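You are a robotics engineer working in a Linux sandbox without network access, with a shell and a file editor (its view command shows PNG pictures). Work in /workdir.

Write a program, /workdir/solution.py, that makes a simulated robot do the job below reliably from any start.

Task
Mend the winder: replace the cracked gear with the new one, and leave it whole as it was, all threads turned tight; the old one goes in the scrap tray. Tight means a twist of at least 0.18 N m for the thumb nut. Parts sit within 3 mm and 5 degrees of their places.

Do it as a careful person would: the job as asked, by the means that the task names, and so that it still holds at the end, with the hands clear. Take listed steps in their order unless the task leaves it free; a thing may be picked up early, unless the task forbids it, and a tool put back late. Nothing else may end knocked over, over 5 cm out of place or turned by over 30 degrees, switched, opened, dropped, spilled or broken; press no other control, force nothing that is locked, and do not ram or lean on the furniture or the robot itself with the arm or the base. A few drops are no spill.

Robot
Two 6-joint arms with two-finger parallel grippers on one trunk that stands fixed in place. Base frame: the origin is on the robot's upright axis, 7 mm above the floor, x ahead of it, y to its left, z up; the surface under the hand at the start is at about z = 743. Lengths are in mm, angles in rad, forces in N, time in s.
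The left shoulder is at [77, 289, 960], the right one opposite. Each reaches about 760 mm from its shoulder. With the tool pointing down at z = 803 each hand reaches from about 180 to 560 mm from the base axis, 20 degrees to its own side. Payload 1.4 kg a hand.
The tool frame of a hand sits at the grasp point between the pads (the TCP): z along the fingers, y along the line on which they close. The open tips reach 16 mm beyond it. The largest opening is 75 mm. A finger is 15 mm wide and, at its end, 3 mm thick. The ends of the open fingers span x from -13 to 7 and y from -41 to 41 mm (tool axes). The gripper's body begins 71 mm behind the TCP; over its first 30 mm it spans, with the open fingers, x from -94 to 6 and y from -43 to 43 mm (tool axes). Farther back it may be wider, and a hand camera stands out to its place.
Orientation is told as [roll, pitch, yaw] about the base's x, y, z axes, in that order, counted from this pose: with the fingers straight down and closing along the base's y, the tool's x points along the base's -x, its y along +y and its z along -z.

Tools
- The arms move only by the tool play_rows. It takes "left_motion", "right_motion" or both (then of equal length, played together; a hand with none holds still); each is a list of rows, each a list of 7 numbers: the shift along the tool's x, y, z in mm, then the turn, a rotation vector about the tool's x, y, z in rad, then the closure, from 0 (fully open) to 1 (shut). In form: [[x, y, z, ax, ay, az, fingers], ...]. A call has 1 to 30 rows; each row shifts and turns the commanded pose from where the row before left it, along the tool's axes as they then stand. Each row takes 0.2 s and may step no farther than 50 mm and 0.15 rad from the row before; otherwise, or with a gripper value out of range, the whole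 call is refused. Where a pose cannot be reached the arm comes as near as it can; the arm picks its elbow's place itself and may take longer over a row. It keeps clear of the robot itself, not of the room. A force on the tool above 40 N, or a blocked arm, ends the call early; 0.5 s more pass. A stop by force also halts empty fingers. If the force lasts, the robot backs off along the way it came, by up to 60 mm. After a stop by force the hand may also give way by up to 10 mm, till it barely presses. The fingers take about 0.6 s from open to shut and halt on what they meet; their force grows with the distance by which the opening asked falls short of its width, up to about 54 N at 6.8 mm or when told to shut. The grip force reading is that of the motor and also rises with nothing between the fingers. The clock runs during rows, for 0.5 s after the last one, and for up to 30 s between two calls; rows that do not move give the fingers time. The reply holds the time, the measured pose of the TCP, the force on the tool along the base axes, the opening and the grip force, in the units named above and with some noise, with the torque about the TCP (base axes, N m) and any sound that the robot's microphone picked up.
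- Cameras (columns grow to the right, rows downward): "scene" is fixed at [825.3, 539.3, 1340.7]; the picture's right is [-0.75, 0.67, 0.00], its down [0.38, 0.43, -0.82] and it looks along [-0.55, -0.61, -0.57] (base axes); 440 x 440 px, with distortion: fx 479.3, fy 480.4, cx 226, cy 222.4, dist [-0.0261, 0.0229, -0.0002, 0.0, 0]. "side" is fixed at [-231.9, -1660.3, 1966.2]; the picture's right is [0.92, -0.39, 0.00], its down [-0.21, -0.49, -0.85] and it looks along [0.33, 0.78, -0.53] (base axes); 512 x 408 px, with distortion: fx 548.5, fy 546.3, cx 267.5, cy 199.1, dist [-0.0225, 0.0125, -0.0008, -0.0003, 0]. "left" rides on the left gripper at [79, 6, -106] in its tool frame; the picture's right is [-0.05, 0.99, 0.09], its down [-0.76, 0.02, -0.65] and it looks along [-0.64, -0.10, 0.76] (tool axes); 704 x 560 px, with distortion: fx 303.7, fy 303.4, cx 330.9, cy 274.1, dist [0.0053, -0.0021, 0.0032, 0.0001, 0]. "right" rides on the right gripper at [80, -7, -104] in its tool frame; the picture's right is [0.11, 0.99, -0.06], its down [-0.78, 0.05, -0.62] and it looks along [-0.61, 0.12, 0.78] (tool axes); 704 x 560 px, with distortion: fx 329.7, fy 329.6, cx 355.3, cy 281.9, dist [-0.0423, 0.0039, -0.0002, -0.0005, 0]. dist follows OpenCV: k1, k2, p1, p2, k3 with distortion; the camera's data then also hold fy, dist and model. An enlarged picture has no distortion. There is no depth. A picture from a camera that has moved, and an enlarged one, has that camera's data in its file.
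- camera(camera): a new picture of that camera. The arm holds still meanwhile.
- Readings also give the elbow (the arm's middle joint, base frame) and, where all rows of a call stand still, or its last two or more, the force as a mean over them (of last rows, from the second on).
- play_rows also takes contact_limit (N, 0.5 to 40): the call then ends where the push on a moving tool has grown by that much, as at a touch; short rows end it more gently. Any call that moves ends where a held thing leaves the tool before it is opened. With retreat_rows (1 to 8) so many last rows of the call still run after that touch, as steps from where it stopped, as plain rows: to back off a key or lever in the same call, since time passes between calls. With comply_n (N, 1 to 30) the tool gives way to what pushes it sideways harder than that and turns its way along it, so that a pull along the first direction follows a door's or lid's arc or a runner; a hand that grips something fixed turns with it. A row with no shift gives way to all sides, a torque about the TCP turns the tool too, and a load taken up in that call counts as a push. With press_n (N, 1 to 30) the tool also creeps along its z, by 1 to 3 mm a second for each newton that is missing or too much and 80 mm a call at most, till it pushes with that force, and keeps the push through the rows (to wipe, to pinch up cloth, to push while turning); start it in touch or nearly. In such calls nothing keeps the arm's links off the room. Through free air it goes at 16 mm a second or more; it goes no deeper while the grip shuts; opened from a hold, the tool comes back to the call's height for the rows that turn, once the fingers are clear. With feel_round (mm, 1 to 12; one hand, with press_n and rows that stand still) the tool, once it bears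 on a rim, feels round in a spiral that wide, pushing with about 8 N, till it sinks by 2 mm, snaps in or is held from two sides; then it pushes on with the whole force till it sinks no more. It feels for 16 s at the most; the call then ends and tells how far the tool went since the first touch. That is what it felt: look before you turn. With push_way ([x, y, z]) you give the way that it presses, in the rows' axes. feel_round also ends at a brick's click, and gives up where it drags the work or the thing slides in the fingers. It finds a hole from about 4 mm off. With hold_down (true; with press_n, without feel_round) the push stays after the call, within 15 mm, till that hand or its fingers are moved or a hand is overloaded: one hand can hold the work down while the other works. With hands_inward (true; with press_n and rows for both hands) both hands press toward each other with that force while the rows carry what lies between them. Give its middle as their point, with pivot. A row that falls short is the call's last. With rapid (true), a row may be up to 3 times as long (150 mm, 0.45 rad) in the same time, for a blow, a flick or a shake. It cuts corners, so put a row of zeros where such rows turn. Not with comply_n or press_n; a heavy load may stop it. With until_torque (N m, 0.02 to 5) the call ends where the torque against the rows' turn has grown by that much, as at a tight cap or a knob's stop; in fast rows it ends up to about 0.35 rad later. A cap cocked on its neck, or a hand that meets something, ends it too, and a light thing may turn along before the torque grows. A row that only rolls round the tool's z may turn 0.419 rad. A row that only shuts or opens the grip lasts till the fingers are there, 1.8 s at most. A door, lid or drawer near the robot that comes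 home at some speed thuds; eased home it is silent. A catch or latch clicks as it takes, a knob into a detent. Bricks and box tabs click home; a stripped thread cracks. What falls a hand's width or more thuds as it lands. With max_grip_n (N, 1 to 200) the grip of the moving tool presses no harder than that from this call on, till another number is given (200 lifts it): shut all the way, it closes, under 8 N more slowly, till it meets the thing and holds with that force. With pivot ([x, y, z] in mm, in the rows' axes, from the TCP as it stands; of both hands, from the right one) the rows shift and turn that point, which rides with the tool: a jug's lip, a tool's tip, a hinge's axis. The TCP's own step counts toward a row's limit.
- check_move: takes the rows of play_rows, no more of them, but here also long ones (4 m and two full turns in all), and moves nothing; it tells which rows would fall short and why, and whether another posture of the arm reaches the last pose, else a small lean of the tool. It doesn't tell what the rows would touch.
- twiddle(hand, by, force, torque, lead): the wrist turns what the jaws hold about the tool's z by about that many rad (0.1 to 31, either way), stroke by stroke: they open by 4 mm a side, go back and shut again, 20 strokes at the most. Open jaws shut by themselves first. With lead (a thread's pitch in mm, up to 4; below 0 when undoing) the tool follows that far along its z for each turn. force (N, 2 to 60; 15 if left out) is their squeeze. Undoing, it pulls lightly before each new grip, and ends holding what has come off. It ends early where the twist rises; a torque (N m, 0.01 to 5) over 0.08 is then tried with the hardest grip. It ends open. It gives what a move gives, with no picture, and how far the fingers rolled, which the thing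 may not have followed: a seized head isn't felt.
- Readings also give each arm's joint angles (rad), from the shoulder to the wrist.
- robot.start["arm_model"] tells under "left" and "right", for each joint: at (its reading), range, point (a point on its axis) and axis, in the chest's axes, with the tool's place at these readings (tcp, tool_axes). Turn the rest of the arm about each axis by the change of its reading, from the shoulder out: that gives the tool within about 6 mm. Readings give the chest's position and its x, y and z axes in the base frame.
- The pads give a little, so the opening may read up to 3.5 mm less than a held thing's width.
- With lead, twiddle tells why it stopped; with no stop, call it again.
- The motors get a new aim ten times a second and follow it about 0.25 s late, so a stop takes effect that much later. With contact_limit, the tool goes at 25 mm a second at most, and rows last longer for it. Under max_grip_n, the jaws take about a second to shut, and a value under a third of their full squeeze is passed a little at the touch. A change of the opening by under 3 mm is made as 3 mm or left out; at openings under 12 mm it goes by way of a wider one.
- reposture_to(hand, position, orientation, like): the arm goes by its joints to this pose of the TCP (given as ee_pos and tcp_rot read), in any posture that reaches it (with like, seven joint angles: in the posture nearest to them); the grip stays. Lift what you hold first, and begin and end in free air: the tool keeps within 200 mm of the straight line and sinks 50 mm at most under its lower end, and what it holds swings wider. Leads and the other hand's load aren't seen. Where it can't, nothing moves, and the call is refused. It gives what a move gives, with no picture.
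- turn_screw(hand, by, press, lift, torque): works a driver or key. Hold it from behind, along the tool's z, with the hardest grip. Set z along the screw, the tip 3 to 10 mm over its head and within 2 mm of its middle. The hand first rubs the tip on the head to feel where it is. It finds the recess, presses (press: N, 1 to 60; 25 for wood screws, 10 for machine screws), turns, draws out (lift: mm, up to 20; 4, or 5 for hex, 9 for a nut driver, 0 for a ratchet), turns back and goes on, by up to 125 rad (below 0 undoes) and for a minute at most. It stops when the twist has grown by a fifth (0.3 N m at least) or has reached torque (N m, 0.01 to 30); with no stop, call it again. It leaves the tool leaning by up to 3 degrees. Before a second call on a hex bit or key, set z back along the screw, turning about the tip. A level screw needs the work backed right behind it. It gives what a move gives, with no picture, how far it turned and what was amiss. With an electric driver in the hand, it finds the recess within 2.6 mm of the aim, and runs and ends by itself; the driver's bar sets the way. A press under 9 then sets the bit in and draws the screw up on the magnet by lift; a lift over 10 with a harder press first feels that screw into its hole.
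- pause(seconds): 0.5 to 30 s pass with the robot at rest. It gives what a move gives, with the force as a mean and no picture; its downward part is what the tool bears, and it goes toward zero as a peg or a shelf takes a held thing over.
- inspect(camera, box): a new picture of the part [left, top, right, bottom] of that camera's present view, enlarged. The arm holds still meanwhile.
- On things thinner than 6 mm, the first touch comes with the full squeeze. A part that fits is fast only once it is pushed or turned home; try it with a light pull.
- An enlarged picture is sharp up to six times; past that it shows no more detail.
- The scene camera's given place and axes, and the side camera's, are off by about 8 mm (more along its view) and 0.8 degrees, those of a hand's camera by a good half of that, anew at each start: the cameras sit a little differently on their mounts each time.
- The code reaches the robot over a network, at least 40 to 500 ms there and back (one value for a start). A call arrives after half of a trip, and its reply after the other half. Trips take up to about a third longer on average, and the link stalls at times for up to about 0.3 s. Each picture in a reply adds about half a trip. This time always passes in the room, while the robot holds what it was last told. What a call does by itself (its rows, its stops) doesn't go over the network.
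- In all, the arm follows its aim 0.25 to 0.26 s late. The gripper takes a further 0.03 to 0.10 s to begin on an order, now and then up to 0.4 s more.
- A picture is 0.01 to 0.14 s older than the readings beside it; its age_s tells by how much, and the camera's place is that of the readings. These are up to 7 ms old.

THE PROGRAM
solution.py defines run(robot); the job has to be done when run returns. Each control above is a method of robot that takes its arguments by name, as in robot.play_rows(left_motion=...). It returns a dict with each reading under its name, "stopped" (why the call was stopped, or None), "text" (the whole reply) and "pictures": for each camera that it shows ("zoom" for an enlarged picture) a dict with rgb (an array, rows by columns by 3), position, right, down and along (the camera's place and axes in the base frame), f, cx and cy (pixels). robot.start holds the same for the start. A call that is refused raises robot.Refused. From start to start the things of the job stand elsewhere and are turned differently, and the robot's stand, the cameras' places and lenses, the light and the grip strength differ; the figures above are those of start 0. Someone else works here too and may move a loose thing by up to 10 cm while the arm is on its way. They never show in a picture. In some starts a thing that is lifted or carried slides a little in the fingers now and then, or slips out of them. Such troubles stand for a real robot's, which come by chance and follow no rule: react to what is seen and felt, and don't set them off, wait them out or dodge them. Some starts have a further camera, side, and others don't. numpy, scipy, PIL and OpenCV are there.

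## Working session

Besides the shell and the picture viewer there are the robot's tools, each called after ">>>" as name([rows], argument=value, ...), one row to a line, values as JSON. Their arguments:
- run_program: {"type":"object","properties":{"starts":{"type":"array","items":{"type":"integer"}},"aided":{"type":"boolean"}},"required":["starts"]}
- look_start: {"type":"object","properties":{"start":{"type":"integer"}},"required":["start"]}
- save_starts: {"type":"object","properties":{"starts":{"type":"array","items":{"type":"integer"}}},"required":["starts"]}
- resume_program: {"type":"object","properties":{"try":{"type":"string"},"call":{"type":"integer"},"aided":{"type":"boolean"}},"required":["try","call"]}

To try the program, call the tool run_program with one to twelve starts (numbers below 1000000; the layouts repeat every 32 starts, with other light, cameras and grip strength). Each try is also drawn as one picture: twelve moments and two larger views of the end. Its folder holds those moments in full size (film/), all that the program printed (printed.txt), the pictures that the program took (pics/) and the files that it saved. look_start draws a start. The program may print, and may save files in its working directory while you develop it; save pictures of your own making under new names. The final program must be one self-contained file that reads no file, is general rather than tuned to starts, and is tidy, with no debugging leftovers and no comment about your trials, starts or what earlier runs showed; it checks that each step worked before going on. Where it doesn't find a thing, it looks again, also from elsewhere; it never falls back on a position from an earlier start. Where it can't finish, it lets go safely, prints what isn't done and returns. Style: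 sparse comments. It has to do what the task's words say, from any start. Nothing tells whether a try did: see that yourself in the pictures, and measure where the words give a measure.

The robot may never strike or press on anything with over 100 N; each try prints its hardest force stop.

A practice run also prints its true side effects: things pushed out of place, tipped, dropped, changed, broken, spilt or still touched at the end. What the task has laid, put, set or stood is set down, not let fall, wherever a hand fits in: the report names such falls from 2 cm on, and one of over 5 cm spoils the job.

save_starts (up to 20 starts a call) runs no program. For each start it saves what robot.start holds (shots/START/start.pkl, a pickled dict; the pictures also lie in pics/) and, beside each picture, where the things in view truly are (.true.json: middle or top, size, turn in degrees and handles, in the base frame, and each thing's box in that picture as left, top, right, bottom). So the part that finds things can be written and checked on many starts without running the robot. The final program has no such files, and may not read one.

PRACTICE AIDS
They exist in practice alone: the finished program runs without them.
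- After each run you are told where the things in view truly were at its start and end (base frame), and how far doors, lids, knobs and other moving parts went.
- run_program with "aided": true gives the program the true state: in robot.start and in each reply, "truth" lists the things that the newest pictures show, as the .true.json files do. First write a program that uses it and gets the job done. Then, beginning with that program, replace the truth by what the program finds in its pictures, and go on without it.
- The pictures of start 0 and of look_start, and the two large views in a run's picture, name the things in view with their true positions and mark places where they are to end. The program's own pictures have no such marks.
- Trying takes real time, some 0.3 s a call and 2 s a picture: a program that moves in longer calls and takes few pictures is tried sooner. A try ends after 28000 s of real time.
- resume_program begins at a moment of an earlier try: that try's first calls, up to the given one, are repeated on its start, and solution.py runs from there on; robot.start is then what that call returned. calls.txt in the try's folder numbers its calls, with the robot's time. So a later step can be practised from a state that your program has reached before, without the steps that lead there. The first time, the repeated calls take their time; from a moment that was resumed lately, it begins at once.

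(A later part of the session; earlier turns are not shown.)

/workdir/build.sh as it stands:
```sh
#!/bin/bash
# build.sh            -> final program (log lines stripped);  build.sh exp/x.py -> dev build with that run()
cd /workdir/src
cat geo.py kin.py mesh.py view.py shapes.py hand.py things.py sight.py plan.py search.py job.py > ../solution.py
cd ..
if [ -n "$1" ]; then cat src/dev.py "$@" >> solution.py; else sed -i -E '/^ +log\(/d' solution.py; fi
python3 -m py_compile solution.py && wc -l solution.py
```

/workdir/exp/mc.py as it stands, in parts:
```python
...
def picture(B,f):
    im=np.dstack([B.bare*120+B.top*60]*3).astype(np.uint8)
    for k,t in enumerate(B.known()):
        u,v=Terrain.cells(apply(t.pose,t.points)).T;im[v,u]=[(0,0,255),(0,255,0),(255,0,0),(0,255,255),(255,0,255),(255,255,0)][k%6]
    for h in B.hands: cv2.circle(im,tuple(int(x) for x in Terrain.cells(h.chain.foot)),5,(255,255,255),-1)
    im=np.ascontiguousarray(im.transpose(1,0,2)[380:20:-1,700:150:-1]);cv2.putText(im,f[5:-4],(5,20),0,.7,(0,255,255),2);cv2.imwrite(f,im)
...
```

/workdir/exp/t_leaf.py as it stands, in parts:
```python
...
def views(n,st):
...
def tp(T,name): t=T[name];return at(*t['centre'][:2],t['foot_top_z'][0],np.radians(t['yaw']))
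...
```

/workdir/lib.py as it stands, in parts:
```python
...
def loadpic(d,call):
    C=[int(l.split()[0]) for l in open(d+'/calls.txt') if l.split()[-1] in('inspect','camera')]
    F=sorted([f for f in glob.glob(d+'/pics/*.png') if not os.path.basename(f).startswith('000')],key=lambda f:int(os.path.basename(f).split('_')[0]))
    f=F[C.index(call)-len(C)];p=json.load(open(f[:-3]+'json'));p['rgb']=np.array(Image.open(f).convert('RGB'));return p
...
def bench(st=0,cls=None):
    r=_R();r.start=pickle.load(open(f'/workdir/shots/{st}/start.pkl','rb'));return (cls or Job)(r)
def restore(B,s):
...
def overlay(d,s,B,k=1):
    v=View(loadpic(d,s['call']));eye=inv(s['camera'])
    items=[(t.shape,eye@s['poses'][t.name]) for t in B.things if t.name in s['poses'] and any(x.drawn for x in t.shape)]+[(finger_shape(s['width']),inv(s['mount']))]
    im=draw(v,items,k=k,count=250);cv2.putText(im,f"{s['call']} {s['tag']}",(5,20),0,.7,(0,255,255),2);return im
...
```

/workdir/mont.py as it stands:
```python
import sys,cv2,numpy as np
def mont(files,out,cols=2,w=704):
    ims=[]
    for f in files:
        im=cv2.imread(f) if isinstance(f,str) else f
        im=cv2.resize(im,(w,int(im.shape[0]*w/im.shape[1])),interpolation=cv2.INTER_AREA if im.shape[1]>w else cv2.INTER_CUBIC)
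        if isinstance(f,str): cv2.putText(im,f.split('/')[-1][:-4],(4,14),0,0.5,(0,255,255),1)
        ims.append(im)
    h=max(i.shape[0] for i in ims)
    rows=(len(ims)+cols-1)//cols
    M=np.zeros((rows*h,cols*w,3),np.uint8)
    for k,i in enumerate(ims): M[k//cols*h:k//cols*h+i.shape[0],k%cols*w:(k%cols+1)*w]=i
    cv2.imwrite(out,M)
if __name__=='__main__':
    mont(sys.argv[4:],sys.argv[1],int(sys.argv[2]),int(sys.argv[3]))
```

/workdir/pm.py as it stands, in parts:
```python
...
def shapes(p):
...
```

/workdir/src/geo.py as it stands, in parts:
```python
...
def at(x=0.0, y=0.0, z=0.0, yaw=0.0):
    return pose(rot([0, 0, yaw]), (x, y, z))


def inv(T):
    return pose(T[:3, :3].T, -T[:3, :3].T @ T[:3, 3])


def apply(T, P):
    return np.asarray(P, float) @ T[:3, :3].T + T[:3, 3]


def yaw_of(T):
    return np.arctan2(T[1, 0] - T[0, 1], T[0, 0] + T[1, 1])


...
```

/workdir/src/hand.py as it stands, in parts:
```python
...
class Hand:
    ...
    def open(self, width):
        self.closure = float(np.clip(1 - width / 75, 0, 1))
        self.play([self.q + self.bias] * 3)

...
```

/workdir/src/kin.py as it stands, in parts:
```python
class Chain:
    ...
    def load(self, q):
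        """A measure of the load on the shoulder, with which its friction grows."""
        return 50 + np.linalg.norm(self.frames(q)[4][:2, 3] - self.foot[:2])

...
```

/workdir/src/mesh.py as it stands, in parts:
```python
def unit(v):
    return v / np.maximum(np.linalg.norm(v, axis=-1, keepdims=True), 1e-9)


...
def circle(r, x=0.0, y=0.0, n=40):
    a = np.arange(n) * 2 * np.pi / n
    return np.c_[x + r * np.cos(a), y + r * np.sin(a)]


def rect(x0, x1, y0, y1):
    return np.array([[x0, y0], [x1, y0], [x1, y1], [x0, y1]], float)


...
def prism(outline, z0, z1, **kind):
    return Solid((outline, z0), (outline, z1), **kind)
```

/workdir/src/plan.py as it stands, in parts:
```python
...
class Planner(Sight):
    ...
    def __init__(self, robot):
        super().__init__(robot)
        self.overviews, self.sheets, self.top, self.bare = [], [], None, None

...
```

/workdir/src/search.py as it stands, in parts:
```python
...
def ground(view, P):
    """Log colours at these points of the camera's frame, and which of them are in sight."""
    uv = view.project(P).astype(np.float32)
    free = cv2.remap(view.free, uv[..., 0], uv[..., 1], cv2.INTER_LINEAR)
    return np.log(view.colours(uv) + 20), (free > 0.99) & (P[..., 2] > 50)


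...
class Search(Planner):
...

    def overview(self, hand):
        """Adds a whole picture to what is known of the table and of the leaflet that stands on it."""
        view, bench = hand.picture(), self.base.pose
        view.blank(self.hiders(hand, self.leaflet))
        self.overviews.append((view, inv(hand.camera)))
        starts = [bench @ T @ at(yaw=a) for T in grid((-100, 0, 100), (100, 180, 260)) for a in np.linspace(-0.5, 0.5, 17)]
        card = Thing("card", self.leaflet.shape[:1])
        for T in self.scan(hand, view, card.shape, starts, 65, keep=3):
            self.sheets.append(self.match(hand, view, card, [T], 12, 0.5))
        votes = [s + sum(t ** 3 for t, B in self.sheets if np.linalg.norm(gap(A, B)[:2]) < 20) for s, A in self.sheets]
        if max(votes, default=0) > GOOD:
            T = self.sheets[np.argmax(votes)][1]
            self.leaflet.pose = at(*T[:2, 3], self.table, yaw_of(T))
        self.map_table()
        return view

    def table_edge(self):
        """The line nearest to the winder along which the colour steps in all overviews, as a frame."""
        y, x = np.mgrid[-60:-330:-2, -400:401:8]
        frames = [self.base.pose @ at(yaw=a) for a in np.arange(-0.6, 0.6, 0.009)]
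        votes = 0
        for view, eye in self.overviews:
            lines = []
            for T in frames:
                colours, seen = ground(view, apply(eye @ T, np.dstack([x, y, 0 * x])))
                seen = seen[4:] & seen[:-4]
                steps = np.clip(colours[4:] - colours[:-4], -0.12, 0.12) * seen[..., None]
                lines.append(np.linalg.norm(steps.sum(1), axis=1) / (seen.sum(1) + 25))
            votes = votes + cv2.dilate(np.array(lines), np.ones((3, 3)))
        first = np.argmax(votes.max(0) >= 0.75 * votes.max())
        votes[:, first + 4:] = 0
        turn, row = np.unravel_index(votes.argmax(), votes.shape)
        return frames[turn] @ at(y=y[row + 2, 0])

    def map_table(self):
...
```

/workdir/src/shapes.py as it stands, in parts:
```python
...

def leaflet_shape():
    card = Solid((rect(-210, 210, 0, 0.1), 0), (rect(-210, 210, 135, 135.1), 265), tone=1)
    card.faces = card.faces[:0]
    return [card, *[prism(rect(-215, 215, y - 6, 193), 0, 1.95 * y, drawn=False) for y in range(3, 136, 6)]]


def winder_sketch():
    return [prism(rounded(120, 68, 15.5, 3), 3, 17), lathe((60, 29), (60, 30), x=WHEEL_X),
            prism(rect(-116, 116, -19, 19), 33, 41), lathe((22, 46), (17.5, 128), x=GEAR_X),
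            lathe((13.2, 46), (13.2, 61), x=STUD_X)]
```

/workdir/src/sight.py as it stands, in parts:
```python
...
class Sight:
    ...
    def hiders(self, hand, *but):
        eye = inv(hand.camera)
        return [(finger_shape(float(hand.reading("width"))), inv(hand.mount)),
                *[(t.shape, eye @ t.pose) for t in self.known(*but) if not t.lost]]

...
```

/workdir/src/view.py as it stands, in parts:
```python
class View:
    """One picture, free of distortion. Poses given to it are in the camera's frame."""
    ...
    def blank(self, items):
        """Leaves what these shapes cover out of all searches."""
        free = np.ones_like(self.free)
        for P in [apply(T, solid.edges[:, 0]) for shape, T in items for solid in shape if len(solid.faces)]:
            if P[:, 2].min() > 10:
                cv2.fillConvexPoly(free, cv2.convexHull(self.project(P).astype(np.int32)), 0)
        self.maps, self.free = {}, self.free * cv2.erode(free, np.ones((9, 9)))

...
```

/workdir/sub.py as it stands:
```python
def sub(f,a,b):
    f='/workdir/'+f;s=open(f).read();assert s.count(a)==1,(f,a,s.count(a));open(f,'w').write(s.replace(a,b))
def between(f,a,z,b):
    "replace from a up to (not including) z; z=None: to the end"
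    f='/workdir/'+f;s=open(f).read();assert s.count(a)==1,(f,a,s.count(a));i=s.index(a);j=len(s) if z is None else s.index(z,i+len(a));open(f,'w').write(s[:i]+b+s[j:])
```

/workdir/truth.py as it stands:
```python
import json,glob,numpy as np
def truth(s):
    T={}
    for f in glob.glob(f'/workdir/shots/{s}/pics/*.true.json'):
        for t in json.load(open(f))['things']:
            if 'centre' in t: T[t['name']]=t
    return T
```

View /tmp/m.png

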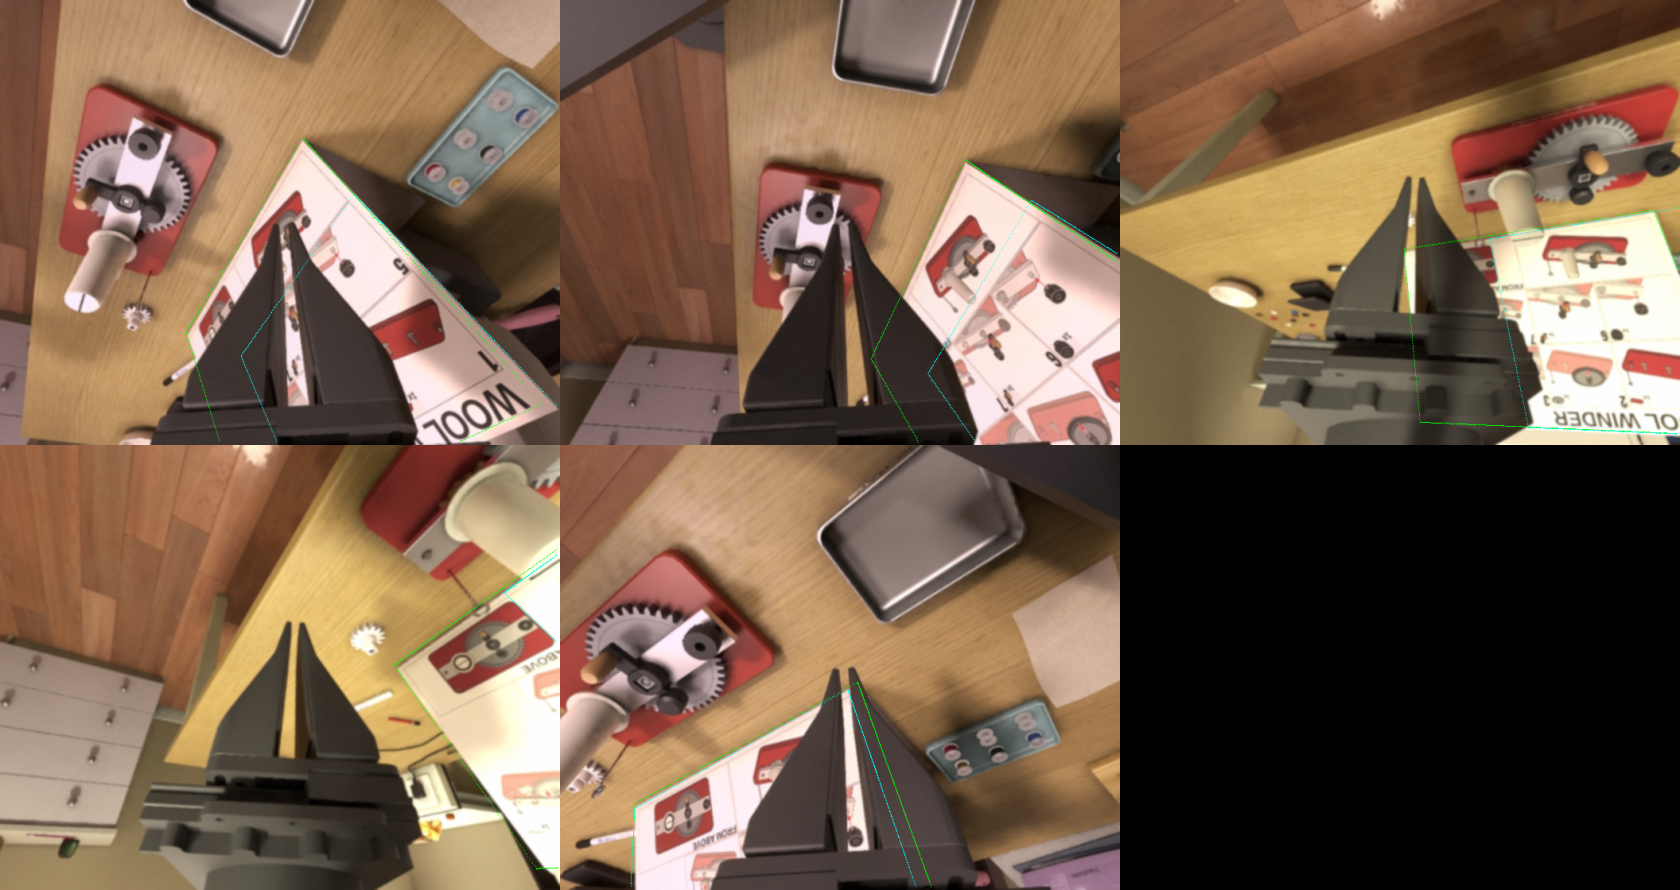

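```bash
cd /workdir && A=$(ls runs | grep -E '^(036|034|032)_' | sed -E 's/^0([0-9]+)_start/\1:/'); B=$(ls runs | grep -E '^(031|029)_' | sed -E 's/^0([0-9]+)_start/\1:/'); (./py exp/t_leaf.py $A > /tmp/l1.txt 2>&1 &) ; timeout 560 ./py exp/t_leaf.py $B > /tmp/l2.txt 2>&1; sleep 5; cat /tmp/l1.txt /tmp/l2.txt | sed 's/np.float64//; s/array//' | head -70
```

```text
32 204 4 true [ 30. 152.] err (([-48.,   5.]), (0.2))
32 205 4 true [ -9. 125.] err (([2., 3.]), (-0.8))
32 207 4 true [ -9. 140.] err (([1., 5.]), (0.1))
32 256 4 true [  5. 142.] err (([-2.,  6.]), (0.9))
32 258 4 true [ 45. 129.] err (([6., 5.]), (0.1))
32 260 4 true [ 66. 119.] err (([ 3., 13.]), (-0.4))
32 261 4 true [ -8. 118.] err (([-1.,  4.]), (-0.5))
32 264 4 true [ 39. 137.] err (([1., 2.]), (-1.5))
32 265 4 true [ 67. 125.] err (([5., 4.]), (-0.7))
32 268 3 true [ 30. 152.] err (([13.,  2.]), (-0.3))
32 270 4 true [-16. 137.] err (([1., 3.]), (-1.3))
32 271 4 true [ -9. 140.] err (([1., 4.]), (0.7))
34 16 4 true [ 34. 150.] err (([38.,  9.]), (-1.2))
34 19 4 true [ 12. 103.] err (([4., 3.]), (0.8))
34 20 3 true [ 48. 151.] err (([-168.,    5.]), (1.0))
34 51 4 true [ 12. 103.] err (([5., 3.]), (0.5))
34 52 4 true [ 48. 151.] err (([-0.,  6.]), (0.6))
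34 53 4 true [-21. 134.] err (([-80.,   5.]), (0.5))
36 116 6 true [ 47. 152.] err (([-152.,    4.]), (0.8))
36 19 6 true [ 12. 103.] err (([4., 3.]), (0.8))
36 20 5 true [ 48. 151.] err (([15.,  6.]), (1.0))
36 206 6 true [-16. 137.] err (([1., 6.]), (-0.7))
36 234 6 true [ 32. 123.] err (([2., 3.]), (-0.9))
36 48 6 true [ 34. 150.] err (([-0.,  7.]), (-0.2))
36 49 6 true [20. 94.] err (([3., 5.]), (0.8))
29 164 4 true [ 66. 119.] err (([ 0., 20.]), (5.6))
29 171 4 true [ 66. 148.] err (([22.,  6.]), (-0.1))
29 192 4 true [  5. 142.] err (([-0.,  6.]), (0.8))
29 193 3 true [-54. 109.] err (([-2.,  7.]), (-0.7))
29 194 4 true [ 45. 128.] err (([1., 4.]), (0.8))
29 195 4 true [ 88. 134.] err (([-0.,  3.]), (-0.2))
29 197 4 true [ -8. 118.] err (([-1.,  4.]), (-0.5))
29 198 4 true [ 59. 107.] err (([ 1., 15.]), (3.8))
29 199 4 true [ 77. 117.] err (([5., 3.]), (-0.3))
29 200 4 true [ 39. 137.] err (([1., 3.]), (-1.4))
29 202 4 true [ 32. 123.] err (([2., 3.]), (-0.9))
29 206 4 true [-16. 137.] err (([1., 4.]), (-1.3))
31 196 4 true [ 66. 119.] err (([-221.,  192.]), (1.3))
31 201 4 true [ 67. 125.] err (([-1.,  4.]), (-0.2))
31 203 4 true [ 65. 147.] err (([3., 5.]), (-0.9))
31 204 4 true [ 30. 152.] err (([-40.,   5.]), (0.2))
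31 205 4 true [ -9. 125.] err (([2., 3.]), (-0.8))
31 207 4 true [ -9. 140.] err (([1., 5.]), (0.1))
31 225 4 true [-54. 109.] err (([2., 6.]), (-0.9))
31 227 4 true [ 88. 134.] err (([-0.,  3.]), (-0.1))
31 230 4 true [ 59. 107.] err (([-179.,  -23.]), (8.9))
31 231 4 true [ 77. 117.] err (([2., 6.]), (1.0))
31 234 4 true [ 32. 123.] err (([2., 3.]), (-0.9))
31 235 4 true [ 65. 147.] err (([2., 4.]), (-0.8))
```

```bash
cd /workdir && cat src/geo.py | sed -n 1,81p; cat > /tmp/cache.py <<'E'
sys_argv=None
exec(open('/workdir/exp/t_leaf.py').read().split("if __name__")[0])
out={}
for r in sorted(os.listdir('/workdir/runs')):
    if r[:3] not in ('036','034','032','031','029','026','024'): continue
    n,st=int(r[:3]),int(r.split('start')[1])
    try:
        d,S,V=views(n,st);B=bench(st%32)
        tr=[s['truth'] for s in S if 'leaflet' in s['truth']][0]
        L=inv(tp(tr,'wool winder base'))@tp(tr,'leaflet')@at(y=-97);vs=[]
        for c,s in V:
            h=restore(B,s);vs.append((loadpic(d,c),B.hiders(h,B.leaflet),inv(h.camera)@B.base.pose))
        out[n,st]=L,vs
    except Exception as e: print(r,e)
pickle.dump(out,open('/tmp/leaf.pkl','wb'));print(len(out))
print({k[1]%32:(L[:2,3].round().tolist(),round(np.degrees(yaw_of(L)))) for k,(L,_) in out.items()})
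E
./py /tmp/cache.py 2>&1 | tail
```

```text
"""Mends the wool winder: takes it apart, scraps the cracked gear, fits the new one and builds it up again."""
from collections import namedtuple
from contextlib import contextmanager, suppress
from copy import copy
from functools import lru_cache
from itertools import accumulate, chain, islice, product, tee

import numpy as np
import cv2
from scipy.linalg import block_diag
from scipy.ndimage import maximum_filter1d
from scipy.spatial.transform import Rotation

DOWN = np.diag([-1.0, 1.0, -1.0])


def rot(v):
    return cv2.Rodrigues(np.asarray(v, float))[0]


def rotvec(R):
    return Rotation.from_matrix(R[:3, :3]).as_rotvec()


def pose(R=None, p=(0, 0, 0)):
    T = np.eye(4)
    if R is not None:
        T[:3, :3] = R
    T[:3, 3] = p
    return T


def at(x=0.0, y=0.0, z=0.0, yaw=0.0):
    return pose(rot([0, 0, yaw]), (x, y, z))


def inv(T):
    return pose(T[:3, :3].T, -T[:3, :3].T @ T[:3, 3])


def apply(T, P):
    return np.asarray(P, float) @ T[:3, :3].T + T[:3, 3]


def yaw_of(T):
    return np.arctan2(T[1, 0] - T[0, 1], T[0, 0] + T[1, 1])


def tilt_of(T):
    return np.arccos(np.clip(T[2, 2], -1, 1))


def wrap(angle, period=2 * np.pi):
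    return (angle + period / 2) % period - period / 2


def gap(A, B):
    """Shift and turn, in the outer axes, that take B to A."""
    return np.r_[A[:3, 3] - B[:3, 3], rotvec(A[:3, :3] @ B[:3, :3].T)]


def nudge(T, step, about=None):
    about = T[:3, 3] if about is None else about
    R = rot(step[3:])
    return pose(R, about - R @ about + step[:3]) @ T


def line(A, B, pace, turn=0.05):
    step = gap(B, A)
    n = int(max(np.linalg.norm(step[:3]) / pace, np.linalg.norm(step[3:]) / turn)) + 1
    return [nudge(A, step * k / n) for k in range(1, n + 1)]


def read_pose(reply, side):
    R = Rotation.from_euler("xyz", reply[side + "_tcp_rot"]).as_matrix() @ DOWN
    return pose(R, reply[side + "_ee_pos"])


def tool(p, yaw=0.0, lean=0.0, roll=0.0):
    """Tool pose at p; a positive lean points the fingers forward, away from the camera's side."""
    return pose(rot([0, 0, yaw]) @ rot([roll, 0, 0]) @ rot([0, -lean, 0]) @ DOWN, p)
78
{1: ([-54.0, 109.0], 13), 2: ([45.0, 129.0], -6), 4: ([66.0, 119.0], -1), 5: ([-8.0, 118.0], 10), 6: ([59.0, 107.0], 0), 7: ([77.0, 117.0], -11), 8: ([39.0, 137.0], 10), 9: ([67.0, 125.0], 6), 10: ([32.0, 123.0], 14), 12: ([30.0, 152.0], 0), 13: ([-9.0, 125.0], 15), 15: ([-9.0, 140.0], -4), 11: ([65.0, 147.0], 2), 14: ([-16.0, 137.0], 7), 0: ([5.0, 142.0], -4), 3: ([88.0, 134.0], -6), 16: ([34.0, 150.0], 5), 19: ([12.0, 103.0], 0), 20: ([47.0, 152.0], 1), 21: ([-21.0, 134.0], -2), 17: ([20.0, 94.0], 1), 18: ([55.0, 106.0], -11)}
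```

```bash
cd /workdir && cat > exp/t_leaf2.py <<'E'
from lib import *
D=pickle.load(open('/tmp/leaf.pkl','rb'))
mode,d,cap=sys.argv[1],float(sys.argv[2]),float(sys.argv[3])
def card_rim(beyond):
    x, slope = np.clip(circle(1.5, n=72), -1, 1).T
    return np.outer(x, (210 + beyond, 0, 0)) + np.outer(148.5 + slope * (148.5 + beyond), unit(np.array((0, 135, 265.))))
places=np.array([(x,y,0) for x in range(-150,151,5) for y in range(75,230,4)],float)
turns=np.arange(-0.45,0.45,0.02)
rims=np.r_[card_rim(-d),card_rim(d)]
errs=[];t0=time.time()
for key,(L,vs) in list(D.items())[int(sys.argv[4])::int(sys.argv[5])]:
    votes=0
    for pic,hid,eye in vs:
        v=View(pic);v.blank(hid);V=[]
        for a in turns:
            c,seen=ground(v,apply(eye,places[:,None]+apply(at(yaw=a),rims)))
            (i,o),(si,so)=np.split(c.min(2) if mode=='min' else c[...,2],2,1),np.split(seen,2,1)
            V.append((np.clip(i-o,-cap,cap)*(si&so)).sum(1))
        votes=votes+np.array(V)
    k,j=np.unravel_index(votes.argmax(),votes.shape)
    far=np.linalg.norm(places-places[j],axis=1)>25
    E=inv(L)@at(*places[j],turns[k]);e=np.r_[E[:2,3],np.degrees(yaw_of(E)),votes.max()/cap,votes[:,far].max()/votes.max()];errs.append(e)
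    if np.abs(e[:2]).max()>10 or abs(e[2])>2.5: print(key,e,flush=True)
errs=np.array(errs);print(sys.argv[1:],len(errs),'mean',errs.mean(0),'sd',errs.std(0),'min',errs.min(0),'max',errs.max(0),(time.time()-t0)/len(errs))
E
(./py exp/t_leaf2.py min 5 0.2 0 2 > /tmp/l1.txt 2>&1 &); timeout 570 ./py exp/t_leaf2.py min 5 0.2 1 2 > /tmp/l2.txt 2>&1; sleep 8; cat /tmp/l1.txt /tmp/l2.txt | head -40
```

```text
['min', '5', '0.2', '0', '2'] 39 mean [ 0.26  2.7  -0.18 70.79  0.68] sd [ 2.32  1.74  0.85 15.07  0.09] min [-6.18 -1.03 -2.14 44.    0.54] max [  5.45   6.95   1.14 109.82   0.89] 6.57358569976611
['min', '5', '0.2', '1', '2'] 39 mean [ 0.1   1.91 -0.13 63.7   0.69] sd [ 2.36  2.38  0.89 16.04  0.1 ] min [-5.12 -2.29 -1.99 29.02  0.54] max [  6.18   8.32   1.72 103.82   0.95] 6.493566702573728
```

```bash
cd /workdir && cat > /tmp/e.py <<'E'
from sub import *
between('src/search.py','    def overview(self, hand):','    def table_edge(self):','''    def overview(self, hand):
        """Adds a whole picture to what is known of the table and of the leaflet that stands on it."""
        view = hand.picture()
        view.blank(self.hiders(hand, self.leaflet))
        self.overviews.append((view, inv(hand.camera)))
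        self.place_leaflet(*self.overviews[-1])
        self.map_table()
        return view

    def place_leaflet(self, view, eye):
        """Takes the pose behind the winder at whose rim the overviews so far step up most to white."""
        self.sheets = self.sheets or [self.base.pose @ at(y=150, yaw=a) for a in np.arange(-0.5, 0.5, 0.02)]
        places = np.array([(x, y, 0) for x in range(-170, 171, 5) for y in range(-90, 101, 4)])
        P, votes = places[:, None] + np.r_[leaflet_rim(-5), leaflet_rim(5)], []
        for T in self.sheets:
            colours, seen = ground(view, apply(eye @ T, P))
            step = np.subtract(*np.hsplit(colours.min(2), 2)) * np.logical_and(*np.hsplit(seen, 2))
            votes.append(np.clip(step / 0.2, -1, 1).sum(1))
        self.votes = self.votes + np.array(votes)
        turn, place = np.unravel_index(self.votes.argmax(), self.votes.shape)
        if self.votes.max() > 15:
            self.leaflet.pose = self.sheets[turn] @ at(*places[place])

''')
sub('src/plan.py','self.overviews, self.sheets, self.top, self.bare = [], [], None, None','self.overviews, self.sheets, self.votes, self.top, self.bare = [], [], 0, None, None')
between('src/shapes.py','def leaflet_shape():','def winder_sketch','''def leaflet_shape():
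    return [prism(rect(-217, 217, y - 8, 193), 0, 1.95 * y) for y in range(3, 136, 6)]


def leaflet_rim(beyond):
    along, up = np.clip(circle(1.5, n=72), -1, 1).T
    return np.outer(along, (210 + beyond, 0, 0)) + np.outer(148.5 + up * (148.5 + beyond), (0, 0.454, 0.891))


''')
E
cat sub.py; ./py /tmp/e.py; sed -n '/def overview/,/def table_edge/p' src/search.py | tail -8; grep -n leaflet src/*.py | cut -c1-150; grep -n "sheets" exp/mc.py lib.py ck.py
```

```text
def sub(f,a,b):
    f='/workdir/'+f;s=open(f).read();assert s.count(a)==1,(f,a,s.count(a));open(f,'w').write(s.replace(a,b))
def between(f,a,z,b):
    "replace from a up to (not including) z; z=None: to the end"
    f='/workdir/'+f;s=open(f).read();assert s.count(a)==1,(f,a,s.count(a));i=s.index(a);j=len(s) if z is None else s.index(z,i+len(a));open(f,'w').write(s[:i]+b+s[j:])
            step = np.subtract(*np.hsplit(colours.min(2), 2)) * np.logical_and(*np.hsplit(seen, 2))
            votes.append(np.clip(step / 0.2, -1, 1).sum(1))
        self.votes = self.votes + np.array(votes)
        turn, place = np.unravel_index(self.votes.argmax(), self.votes.shape)
        if self.votes.max() > 15:
            self.leaflet.pose = self.sheets[turn] @ at(*places[place])

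    def table_edge(self):
src/dev.py:35:        Q = inv(true_pose('winder')) @ true_pose(thing.name) @ at(y=-97 * (thing.name == 'leaflet')) if thing is not job.base else true_
src/search.py:214:        """Adds a whole picture to what is known of the table and of the leaflet that stands on it."""
src/search.py:216:        view.blank(self.hiders(hand, self.leaflet))
src/search.py:218:        self.place_leaflet(*self.overviews[-1])
src/search.py:222:    def place_leaflet(self, view, eye):
src/search.py:226:        P, votes = places[:, None] + np.r_[leaflet_rim(-5), leaflet_rim(5)], []
src/search.py:234:            self.leaflet.pose = self.sheets[turn] @ at(*places[place])
src/search.py:258:        bare = Terrain(self.known(self.leaflet, *[hand.held for hand in self.hands]), 0, 14).grid > 0
src/shapes.py:69:def leaflet_shape():
src/shapes.py:73:def leaflet_rim(beyond):
src/sight.py:26:        self.leaflet = Thing("leaflet", leaflet_shape())
src/sight.py:28:        self.things = [self.base, self.wheel, *self.parts, self.tray, self.leaflet]
src/sight.py:92:        hiders = self.hiders(hand, self.leaflet, *parts)
src/sight.py:146:        hiders = self.hiders(hand, self.leaflet, thing)
```

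```bash
cd /workdir && sed -i "s/and any(x.drawn for x in t.shape)\]/and t is not B.leaflet]/" lib.py && cat > /tmp/t.py <<'E'
from lib import *
D=pickle.load(open('/tmp/leaf.pkl','rb'));B0=bench(0)
for key,(L,vs) in list(D.items())[int(sys.argv[1])::2][-20:]:
    B=copy(B0);B.base.pose=at();B.leaflet.pose=None;out=[]
    for pic,hid,eye in vs:
        v=View(pic);v.blank(hid);t=time.time();B.place_leaflet(v,eye)
        E=None if B.leaflet.pose is None else inv(L)@B.leaflet.pose
        out.append('-' if E is None else f'{E[0,3]:.0f},{E[1,3]:.0f},{np.degrees(yaw_of(E)):.0f}({B.votes.max():.0f})')
    print(key,*out,round(time.time()-t,1),flush=True)
E
(./py /tmp/t.py 0 > /tmp/l1.txt 2>&1 &); timeout 570 ./py /tmp/t.py 1 > /tmp/l2.txt 2>&1; sleep 8; cat /tmp/l1.txt /tmp/l2.txt | head -40
```

```text
(31, 203) 5,5,1(23) 0,-0,0(43) 0,-0,0(58) 0,-0,0(80) 2.0
(31, 205) -0,0,-0(32) 5,0,-0(55) -0,0,-0(74) -0,0,-0(84) 2.1
(31, 225) - 0,1,-3(34) 1,-0,-2(56) 2,6,1(73) 2.1
(31, 230) -3,-11,-5(16) -1,-1,-2(36) 3,13,3(52) 2,11,1(71) 2.0
(31, 234) 0,-0,-0(23) 0,-0,-0(39) 0,-0,-0(55) 0,4,-0(61) 2.1
(32, 204) 0,-0,0(29) 0,-0,0(49) 0,-0,0(70) 0,-0,0(82) 2.1
(32, 207) - 3,4,2(29) 3,4,2(41) -2,5,-1(56) 2.0
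(32, 258) -165,-12,5(16) -165,-12,5(17) -2,1,-1(25) 3,2,0(42) 2.2
(32, 261) - -1,0,0(30) -1,0,0(61) -1,0,0(74) 2.1
(32, 265) - 0,3,-3(34) 6,1,-0(52) 1,0,-1(73) 2.1
(32, 270) - -147,-2,8(19) 3,1,-0(40) 3,1,-0(51) 2.2
(34, 16) -4,-3,-0(16) -4,-3,-0(21) 1,0,-2(40) 1,0,-2(50) 2.1
(34, 20) -3,2,0(35) -3,2,0(53) 2,6,0(67) 2.1
(34, 52) -4,13,5(18) 2,7,1(38) 2,7,1(61) 2,7,1(77) 2.2
(36, 116) -2,2,1(33) -2,2,1(49) -2,2,1(68) -2,2,1(82) -2,2,1(95) -2,2,1(108) 2.4
(36, 20) -3,2,0(35) -3,2,0(53) 2,6,0(67) 2,6,0(81) 2,6,0(96) 2.3
(36, 234) 0,-0,-0(22) 0,-0,-0(38) 0,-0,-0(54) 0,4,-0(61) 0,4,-0(79) 0,4,-0(96) 2.2
(36, 49) - -0,6,-1(24) 1,2,0(36) 1,6,0(44) 1,6,0(62) 1,2,0(79) 2.2
(36, 52) -4,13,5(18) 2,7,1(38) 2,7,1(60) 2,7,1(77) 2,7,1(89) -3,2,0(97) 2.2
(36, 84) -2,2,1(31) -2,2,1(50) -2,2,1(70) -2,2,1(87) -2,2,1(100) -2,2,1(110) 2.3
(31, 204) 0,-0,0(29) 0,-0,0(49) 0,-0,0(70) 0,-0,0(81) 2.1
(31, 207) - 3,4,2(29) 3,4,2(41) -2,5,1(56) 2.0
(31, 227) - -200,16,27(19) -200,16,27(28) -4,4,-1(46) 2.1
(31, 231) - -2,3,-0(22) -2,-1,-0(41) -2,-1,-0(47) 2.1
(31, 235) 10,5,1(19) 0,4,0(42) 0,-0,0(57) 0,-0,0(81) 2.2
(32, 205) -0,0,-0(32) 5,0,-0(55) -1,1,-1(73) -0,0,-0(83) 2.2
(32, 256) - -0,1,-1(29) -5,5,-1(42) -5,5,-1(61) 2.0
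(32, 260) - -2,2,-1(17) -1,5,1(35) -1,5,1(41) 2.1
(32, 264) 4,2,0(16) 4,2,0(29) -1,-3,-1(51) -1,1,-1(64) 2.1
(32, 268) -5,-1,-2(20) -5,-0,0(43) -5,-0,0(54) 2.3
(32, 271) - -2,-4,2(21) 3,1,1(41) 3,1,-1(55) 2.4
(34, 19) - -142,141,0(23) -1,5,1(42) -1,5,1(54) 2.3
(34, 51) - -2,1,0(28) -2,1,0(48) -2,1,0(55) 2.2
(34, 53) -0,-5,-3(19) -5,-1,-1(36) 0,-1,-0(56) -4,2,1(67) 2.3
(36, 19) - -142,141,0(23) -2,1,0(42) -2,1,0(54) -1,1,1(71) -1,1,1(73) 2.3
(36, 206) - 3,1,-0(22) 3,1,-0(45) 3,1,-0(58) 3,1,-0(74) 3,1,-0(89) 2.2
(36, 48) - 1,0,-2(27) 1,5,1(49) 1,5,1(58) 1,1,-0(74) 1,1,-0(75) 2.2
(36, 50) -140,-65,24(17) 3,-1,1(34) 3,3,1(46) 3,3,1(70) 3,3,1(84) 3,3,1(104) 2.2
(36, 83) - -142,141,0(21) -2,1,0(41) -1,5,1(55) -2,1,0(73) -1,5,1(77) 2.2
(36, 85) -0,-5,-3(18) 0,-1,-0(36) 0,3,-0(55) 0,3,-0(71) 0,3,-0(88) 0,3,-0(98) 2.3
```

```bash
cd /workdir && sed -i 's/if self.votes.max() > 15:/if self.votes.max() > 25:/' src/search.py && ./build.sh && awk 'length>124 {print FILENAME":"FNR": "length}' solution.py | wc -l; awk 'length>120' solution.py | wc -l; grep -n -v '^ *log(' src/{geo,kin,mesh,view,shapes,hand,things,sight,plan,search,job}.py | awk -F: '{l=$0; sub(/^[^:]*:[^:]*:/,"",l); if (length(l)>120) print}' ; python3 -m pyflakes solution.py 2>&1 | head
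```

```text
2004 solution.py
15
26
src/kin.py:48:        """Joint angles for a tool pose, or for each of its shifts; out of reach, the elbow comes out nearly straight."""
src/view.py:13:            maps = cv2.initUndistortRectifyMap(K, np.array(pic["dist"], float), None, plain, rgb.shape[1::-1], cv2.CV_32F)
src/shapes.py:59:    return [rim, prism(rounded(62, 47, 9), 0, TRAY_FLOOR - 1, drawn=False), *[prism(w, 0, 26, drawn=False) for w in walls]]
src/hand.py:8:                                                  (-96, 72, -56), (-96, 72, -130), (-10, 35, -240)) for side in (1, -1)])
src/hand.py:168:        """Corrects the friction's figures by what the joints missed, unless the wrist shows that the hand met something."""
src/things.py:45:    return thinned(np.concatenate([np.linspace(a, b, int(np.linalg.norm(b - a) / spacing) + 2) for a, b in ends]), spacing / 2)
src/sight.py:15:        self.old, self.new = (Part(name, gear_shape(), at(GEAR_X, 0, 20), np.pi, 32, 0.2, [(0, 0, 13, 21)], (0, 0, 5, 46), 1.0)
src/sight.py:98:            start = view.slide([(t.shape, start @ eye @ t.pose) for t in parts], reach, hiders, 3 + reach // 100)[1] @ start
src/sight.py:100:            shift, spread = refine(view, list(guesses.values()), eye[:3, :3], hiders, 2 * doubt + ([3] * 3 + [0.01] * 3),
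src/sight.py:161:                   for T in [starts[0], *self.scan(hand, view, thing.shape, starts, reach, scale, hiders * (len(starts) < 99), keep)]]
src/plan.py:36:        return [(tilt_of(G @ pose(DOWN)) + 2 * abs(roll), nudge(G, np.r_[[0] * 5, roll], np.r_[thing.neck[:3]]), thing.neck.jaws(spare))
src/plan.py:111:        return [Plan(0, hand, inv(hand.grip), thing.jaws, thing.pose)] if hand else self.options(thing, thing.pose, None, cramped)
src/plan.py:114:        return min((p for goal in goals for p in self.options(thing, goal, choices, cramped)), key=lambda p: p.cost, default=None)
src/plan.py:140:        spin = {self.new: wrap(-wheel * 40 / 14, np.pi / 7), self.crank: wrap(wheel, np.pi / 2), self.cone: wrap(gear, np.pi / 2)}
src/plan.py:159:        best = max((self.span(*g, terrain) for g in grasps), key=lambda s: s.high - s.low - 1.2 * tilt_of(s.grasp @ pose(DOWN)))
src/plan.py:220:        P = np.r_[hand_points(round(float(hand.reading("width")))), hand_points(round(75 * (1 - hand.closure))), hand_points(0)]
src/search.py:36:        p = apply(at(*hand.chain.foot[:2], point[2] + height, swing), (np.clip(np.hypot(x, y) - back, 210, reach), 0, 0))
src/search.py:104:            groups = [[R @ pose(rot([roll, 0, 0])) for R in spun([at()], 0.14)] for roll in (-1, -0.5, 0.5, 1, np.pi / 2)]
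src/search.py:108:            yield [at(z=z) @ T @ R @ at(*-thing.centre) for T in places for z in (18, 42)[:1 + on_winder] for R in turns]
src/search.py:126:            if score > (SURE if thing.large or not self.in_sight(hand, thing) else GOOD) and self.colour_fits(hand, view, thing):
src/search.py:180:        nooks = [*apply(self.base.pose, [(-80, 0, 0), (0, 0, 0), (80, 0, 0), (-60, 85, 0), (60, 85, 0)]), self.tray.pose[:3, 3]]
src/search.py:182:        return (self.recognise(hand, thing, np.r_[thing.middle[:2], self.table + 10]) or self.sweep(hand, thing, hand.picture())
src/search.py:187:        for k, hand in enumerate(self.lookouts(*(sides if thing.pose is None else [np.r_[thing.middle[:2], self.table]]))):
src/search.py:196:                found = thing.pose is not None and self.look(hand, thing, reach=20) or self.sweep(hand, thing, hand.picture())
src/job.py:182:        done = hand.follow([nudge(start, a * step, axis) for a in np.linspace(0, angle, int(abs(angle) / pace) + 2)[1:]], **how)
src/job.py:379:        """Tells whether the twist, less that of the empty hand, got well past the mark. The press keeps the winder still."""
python3.13: No module named pyflakes
```

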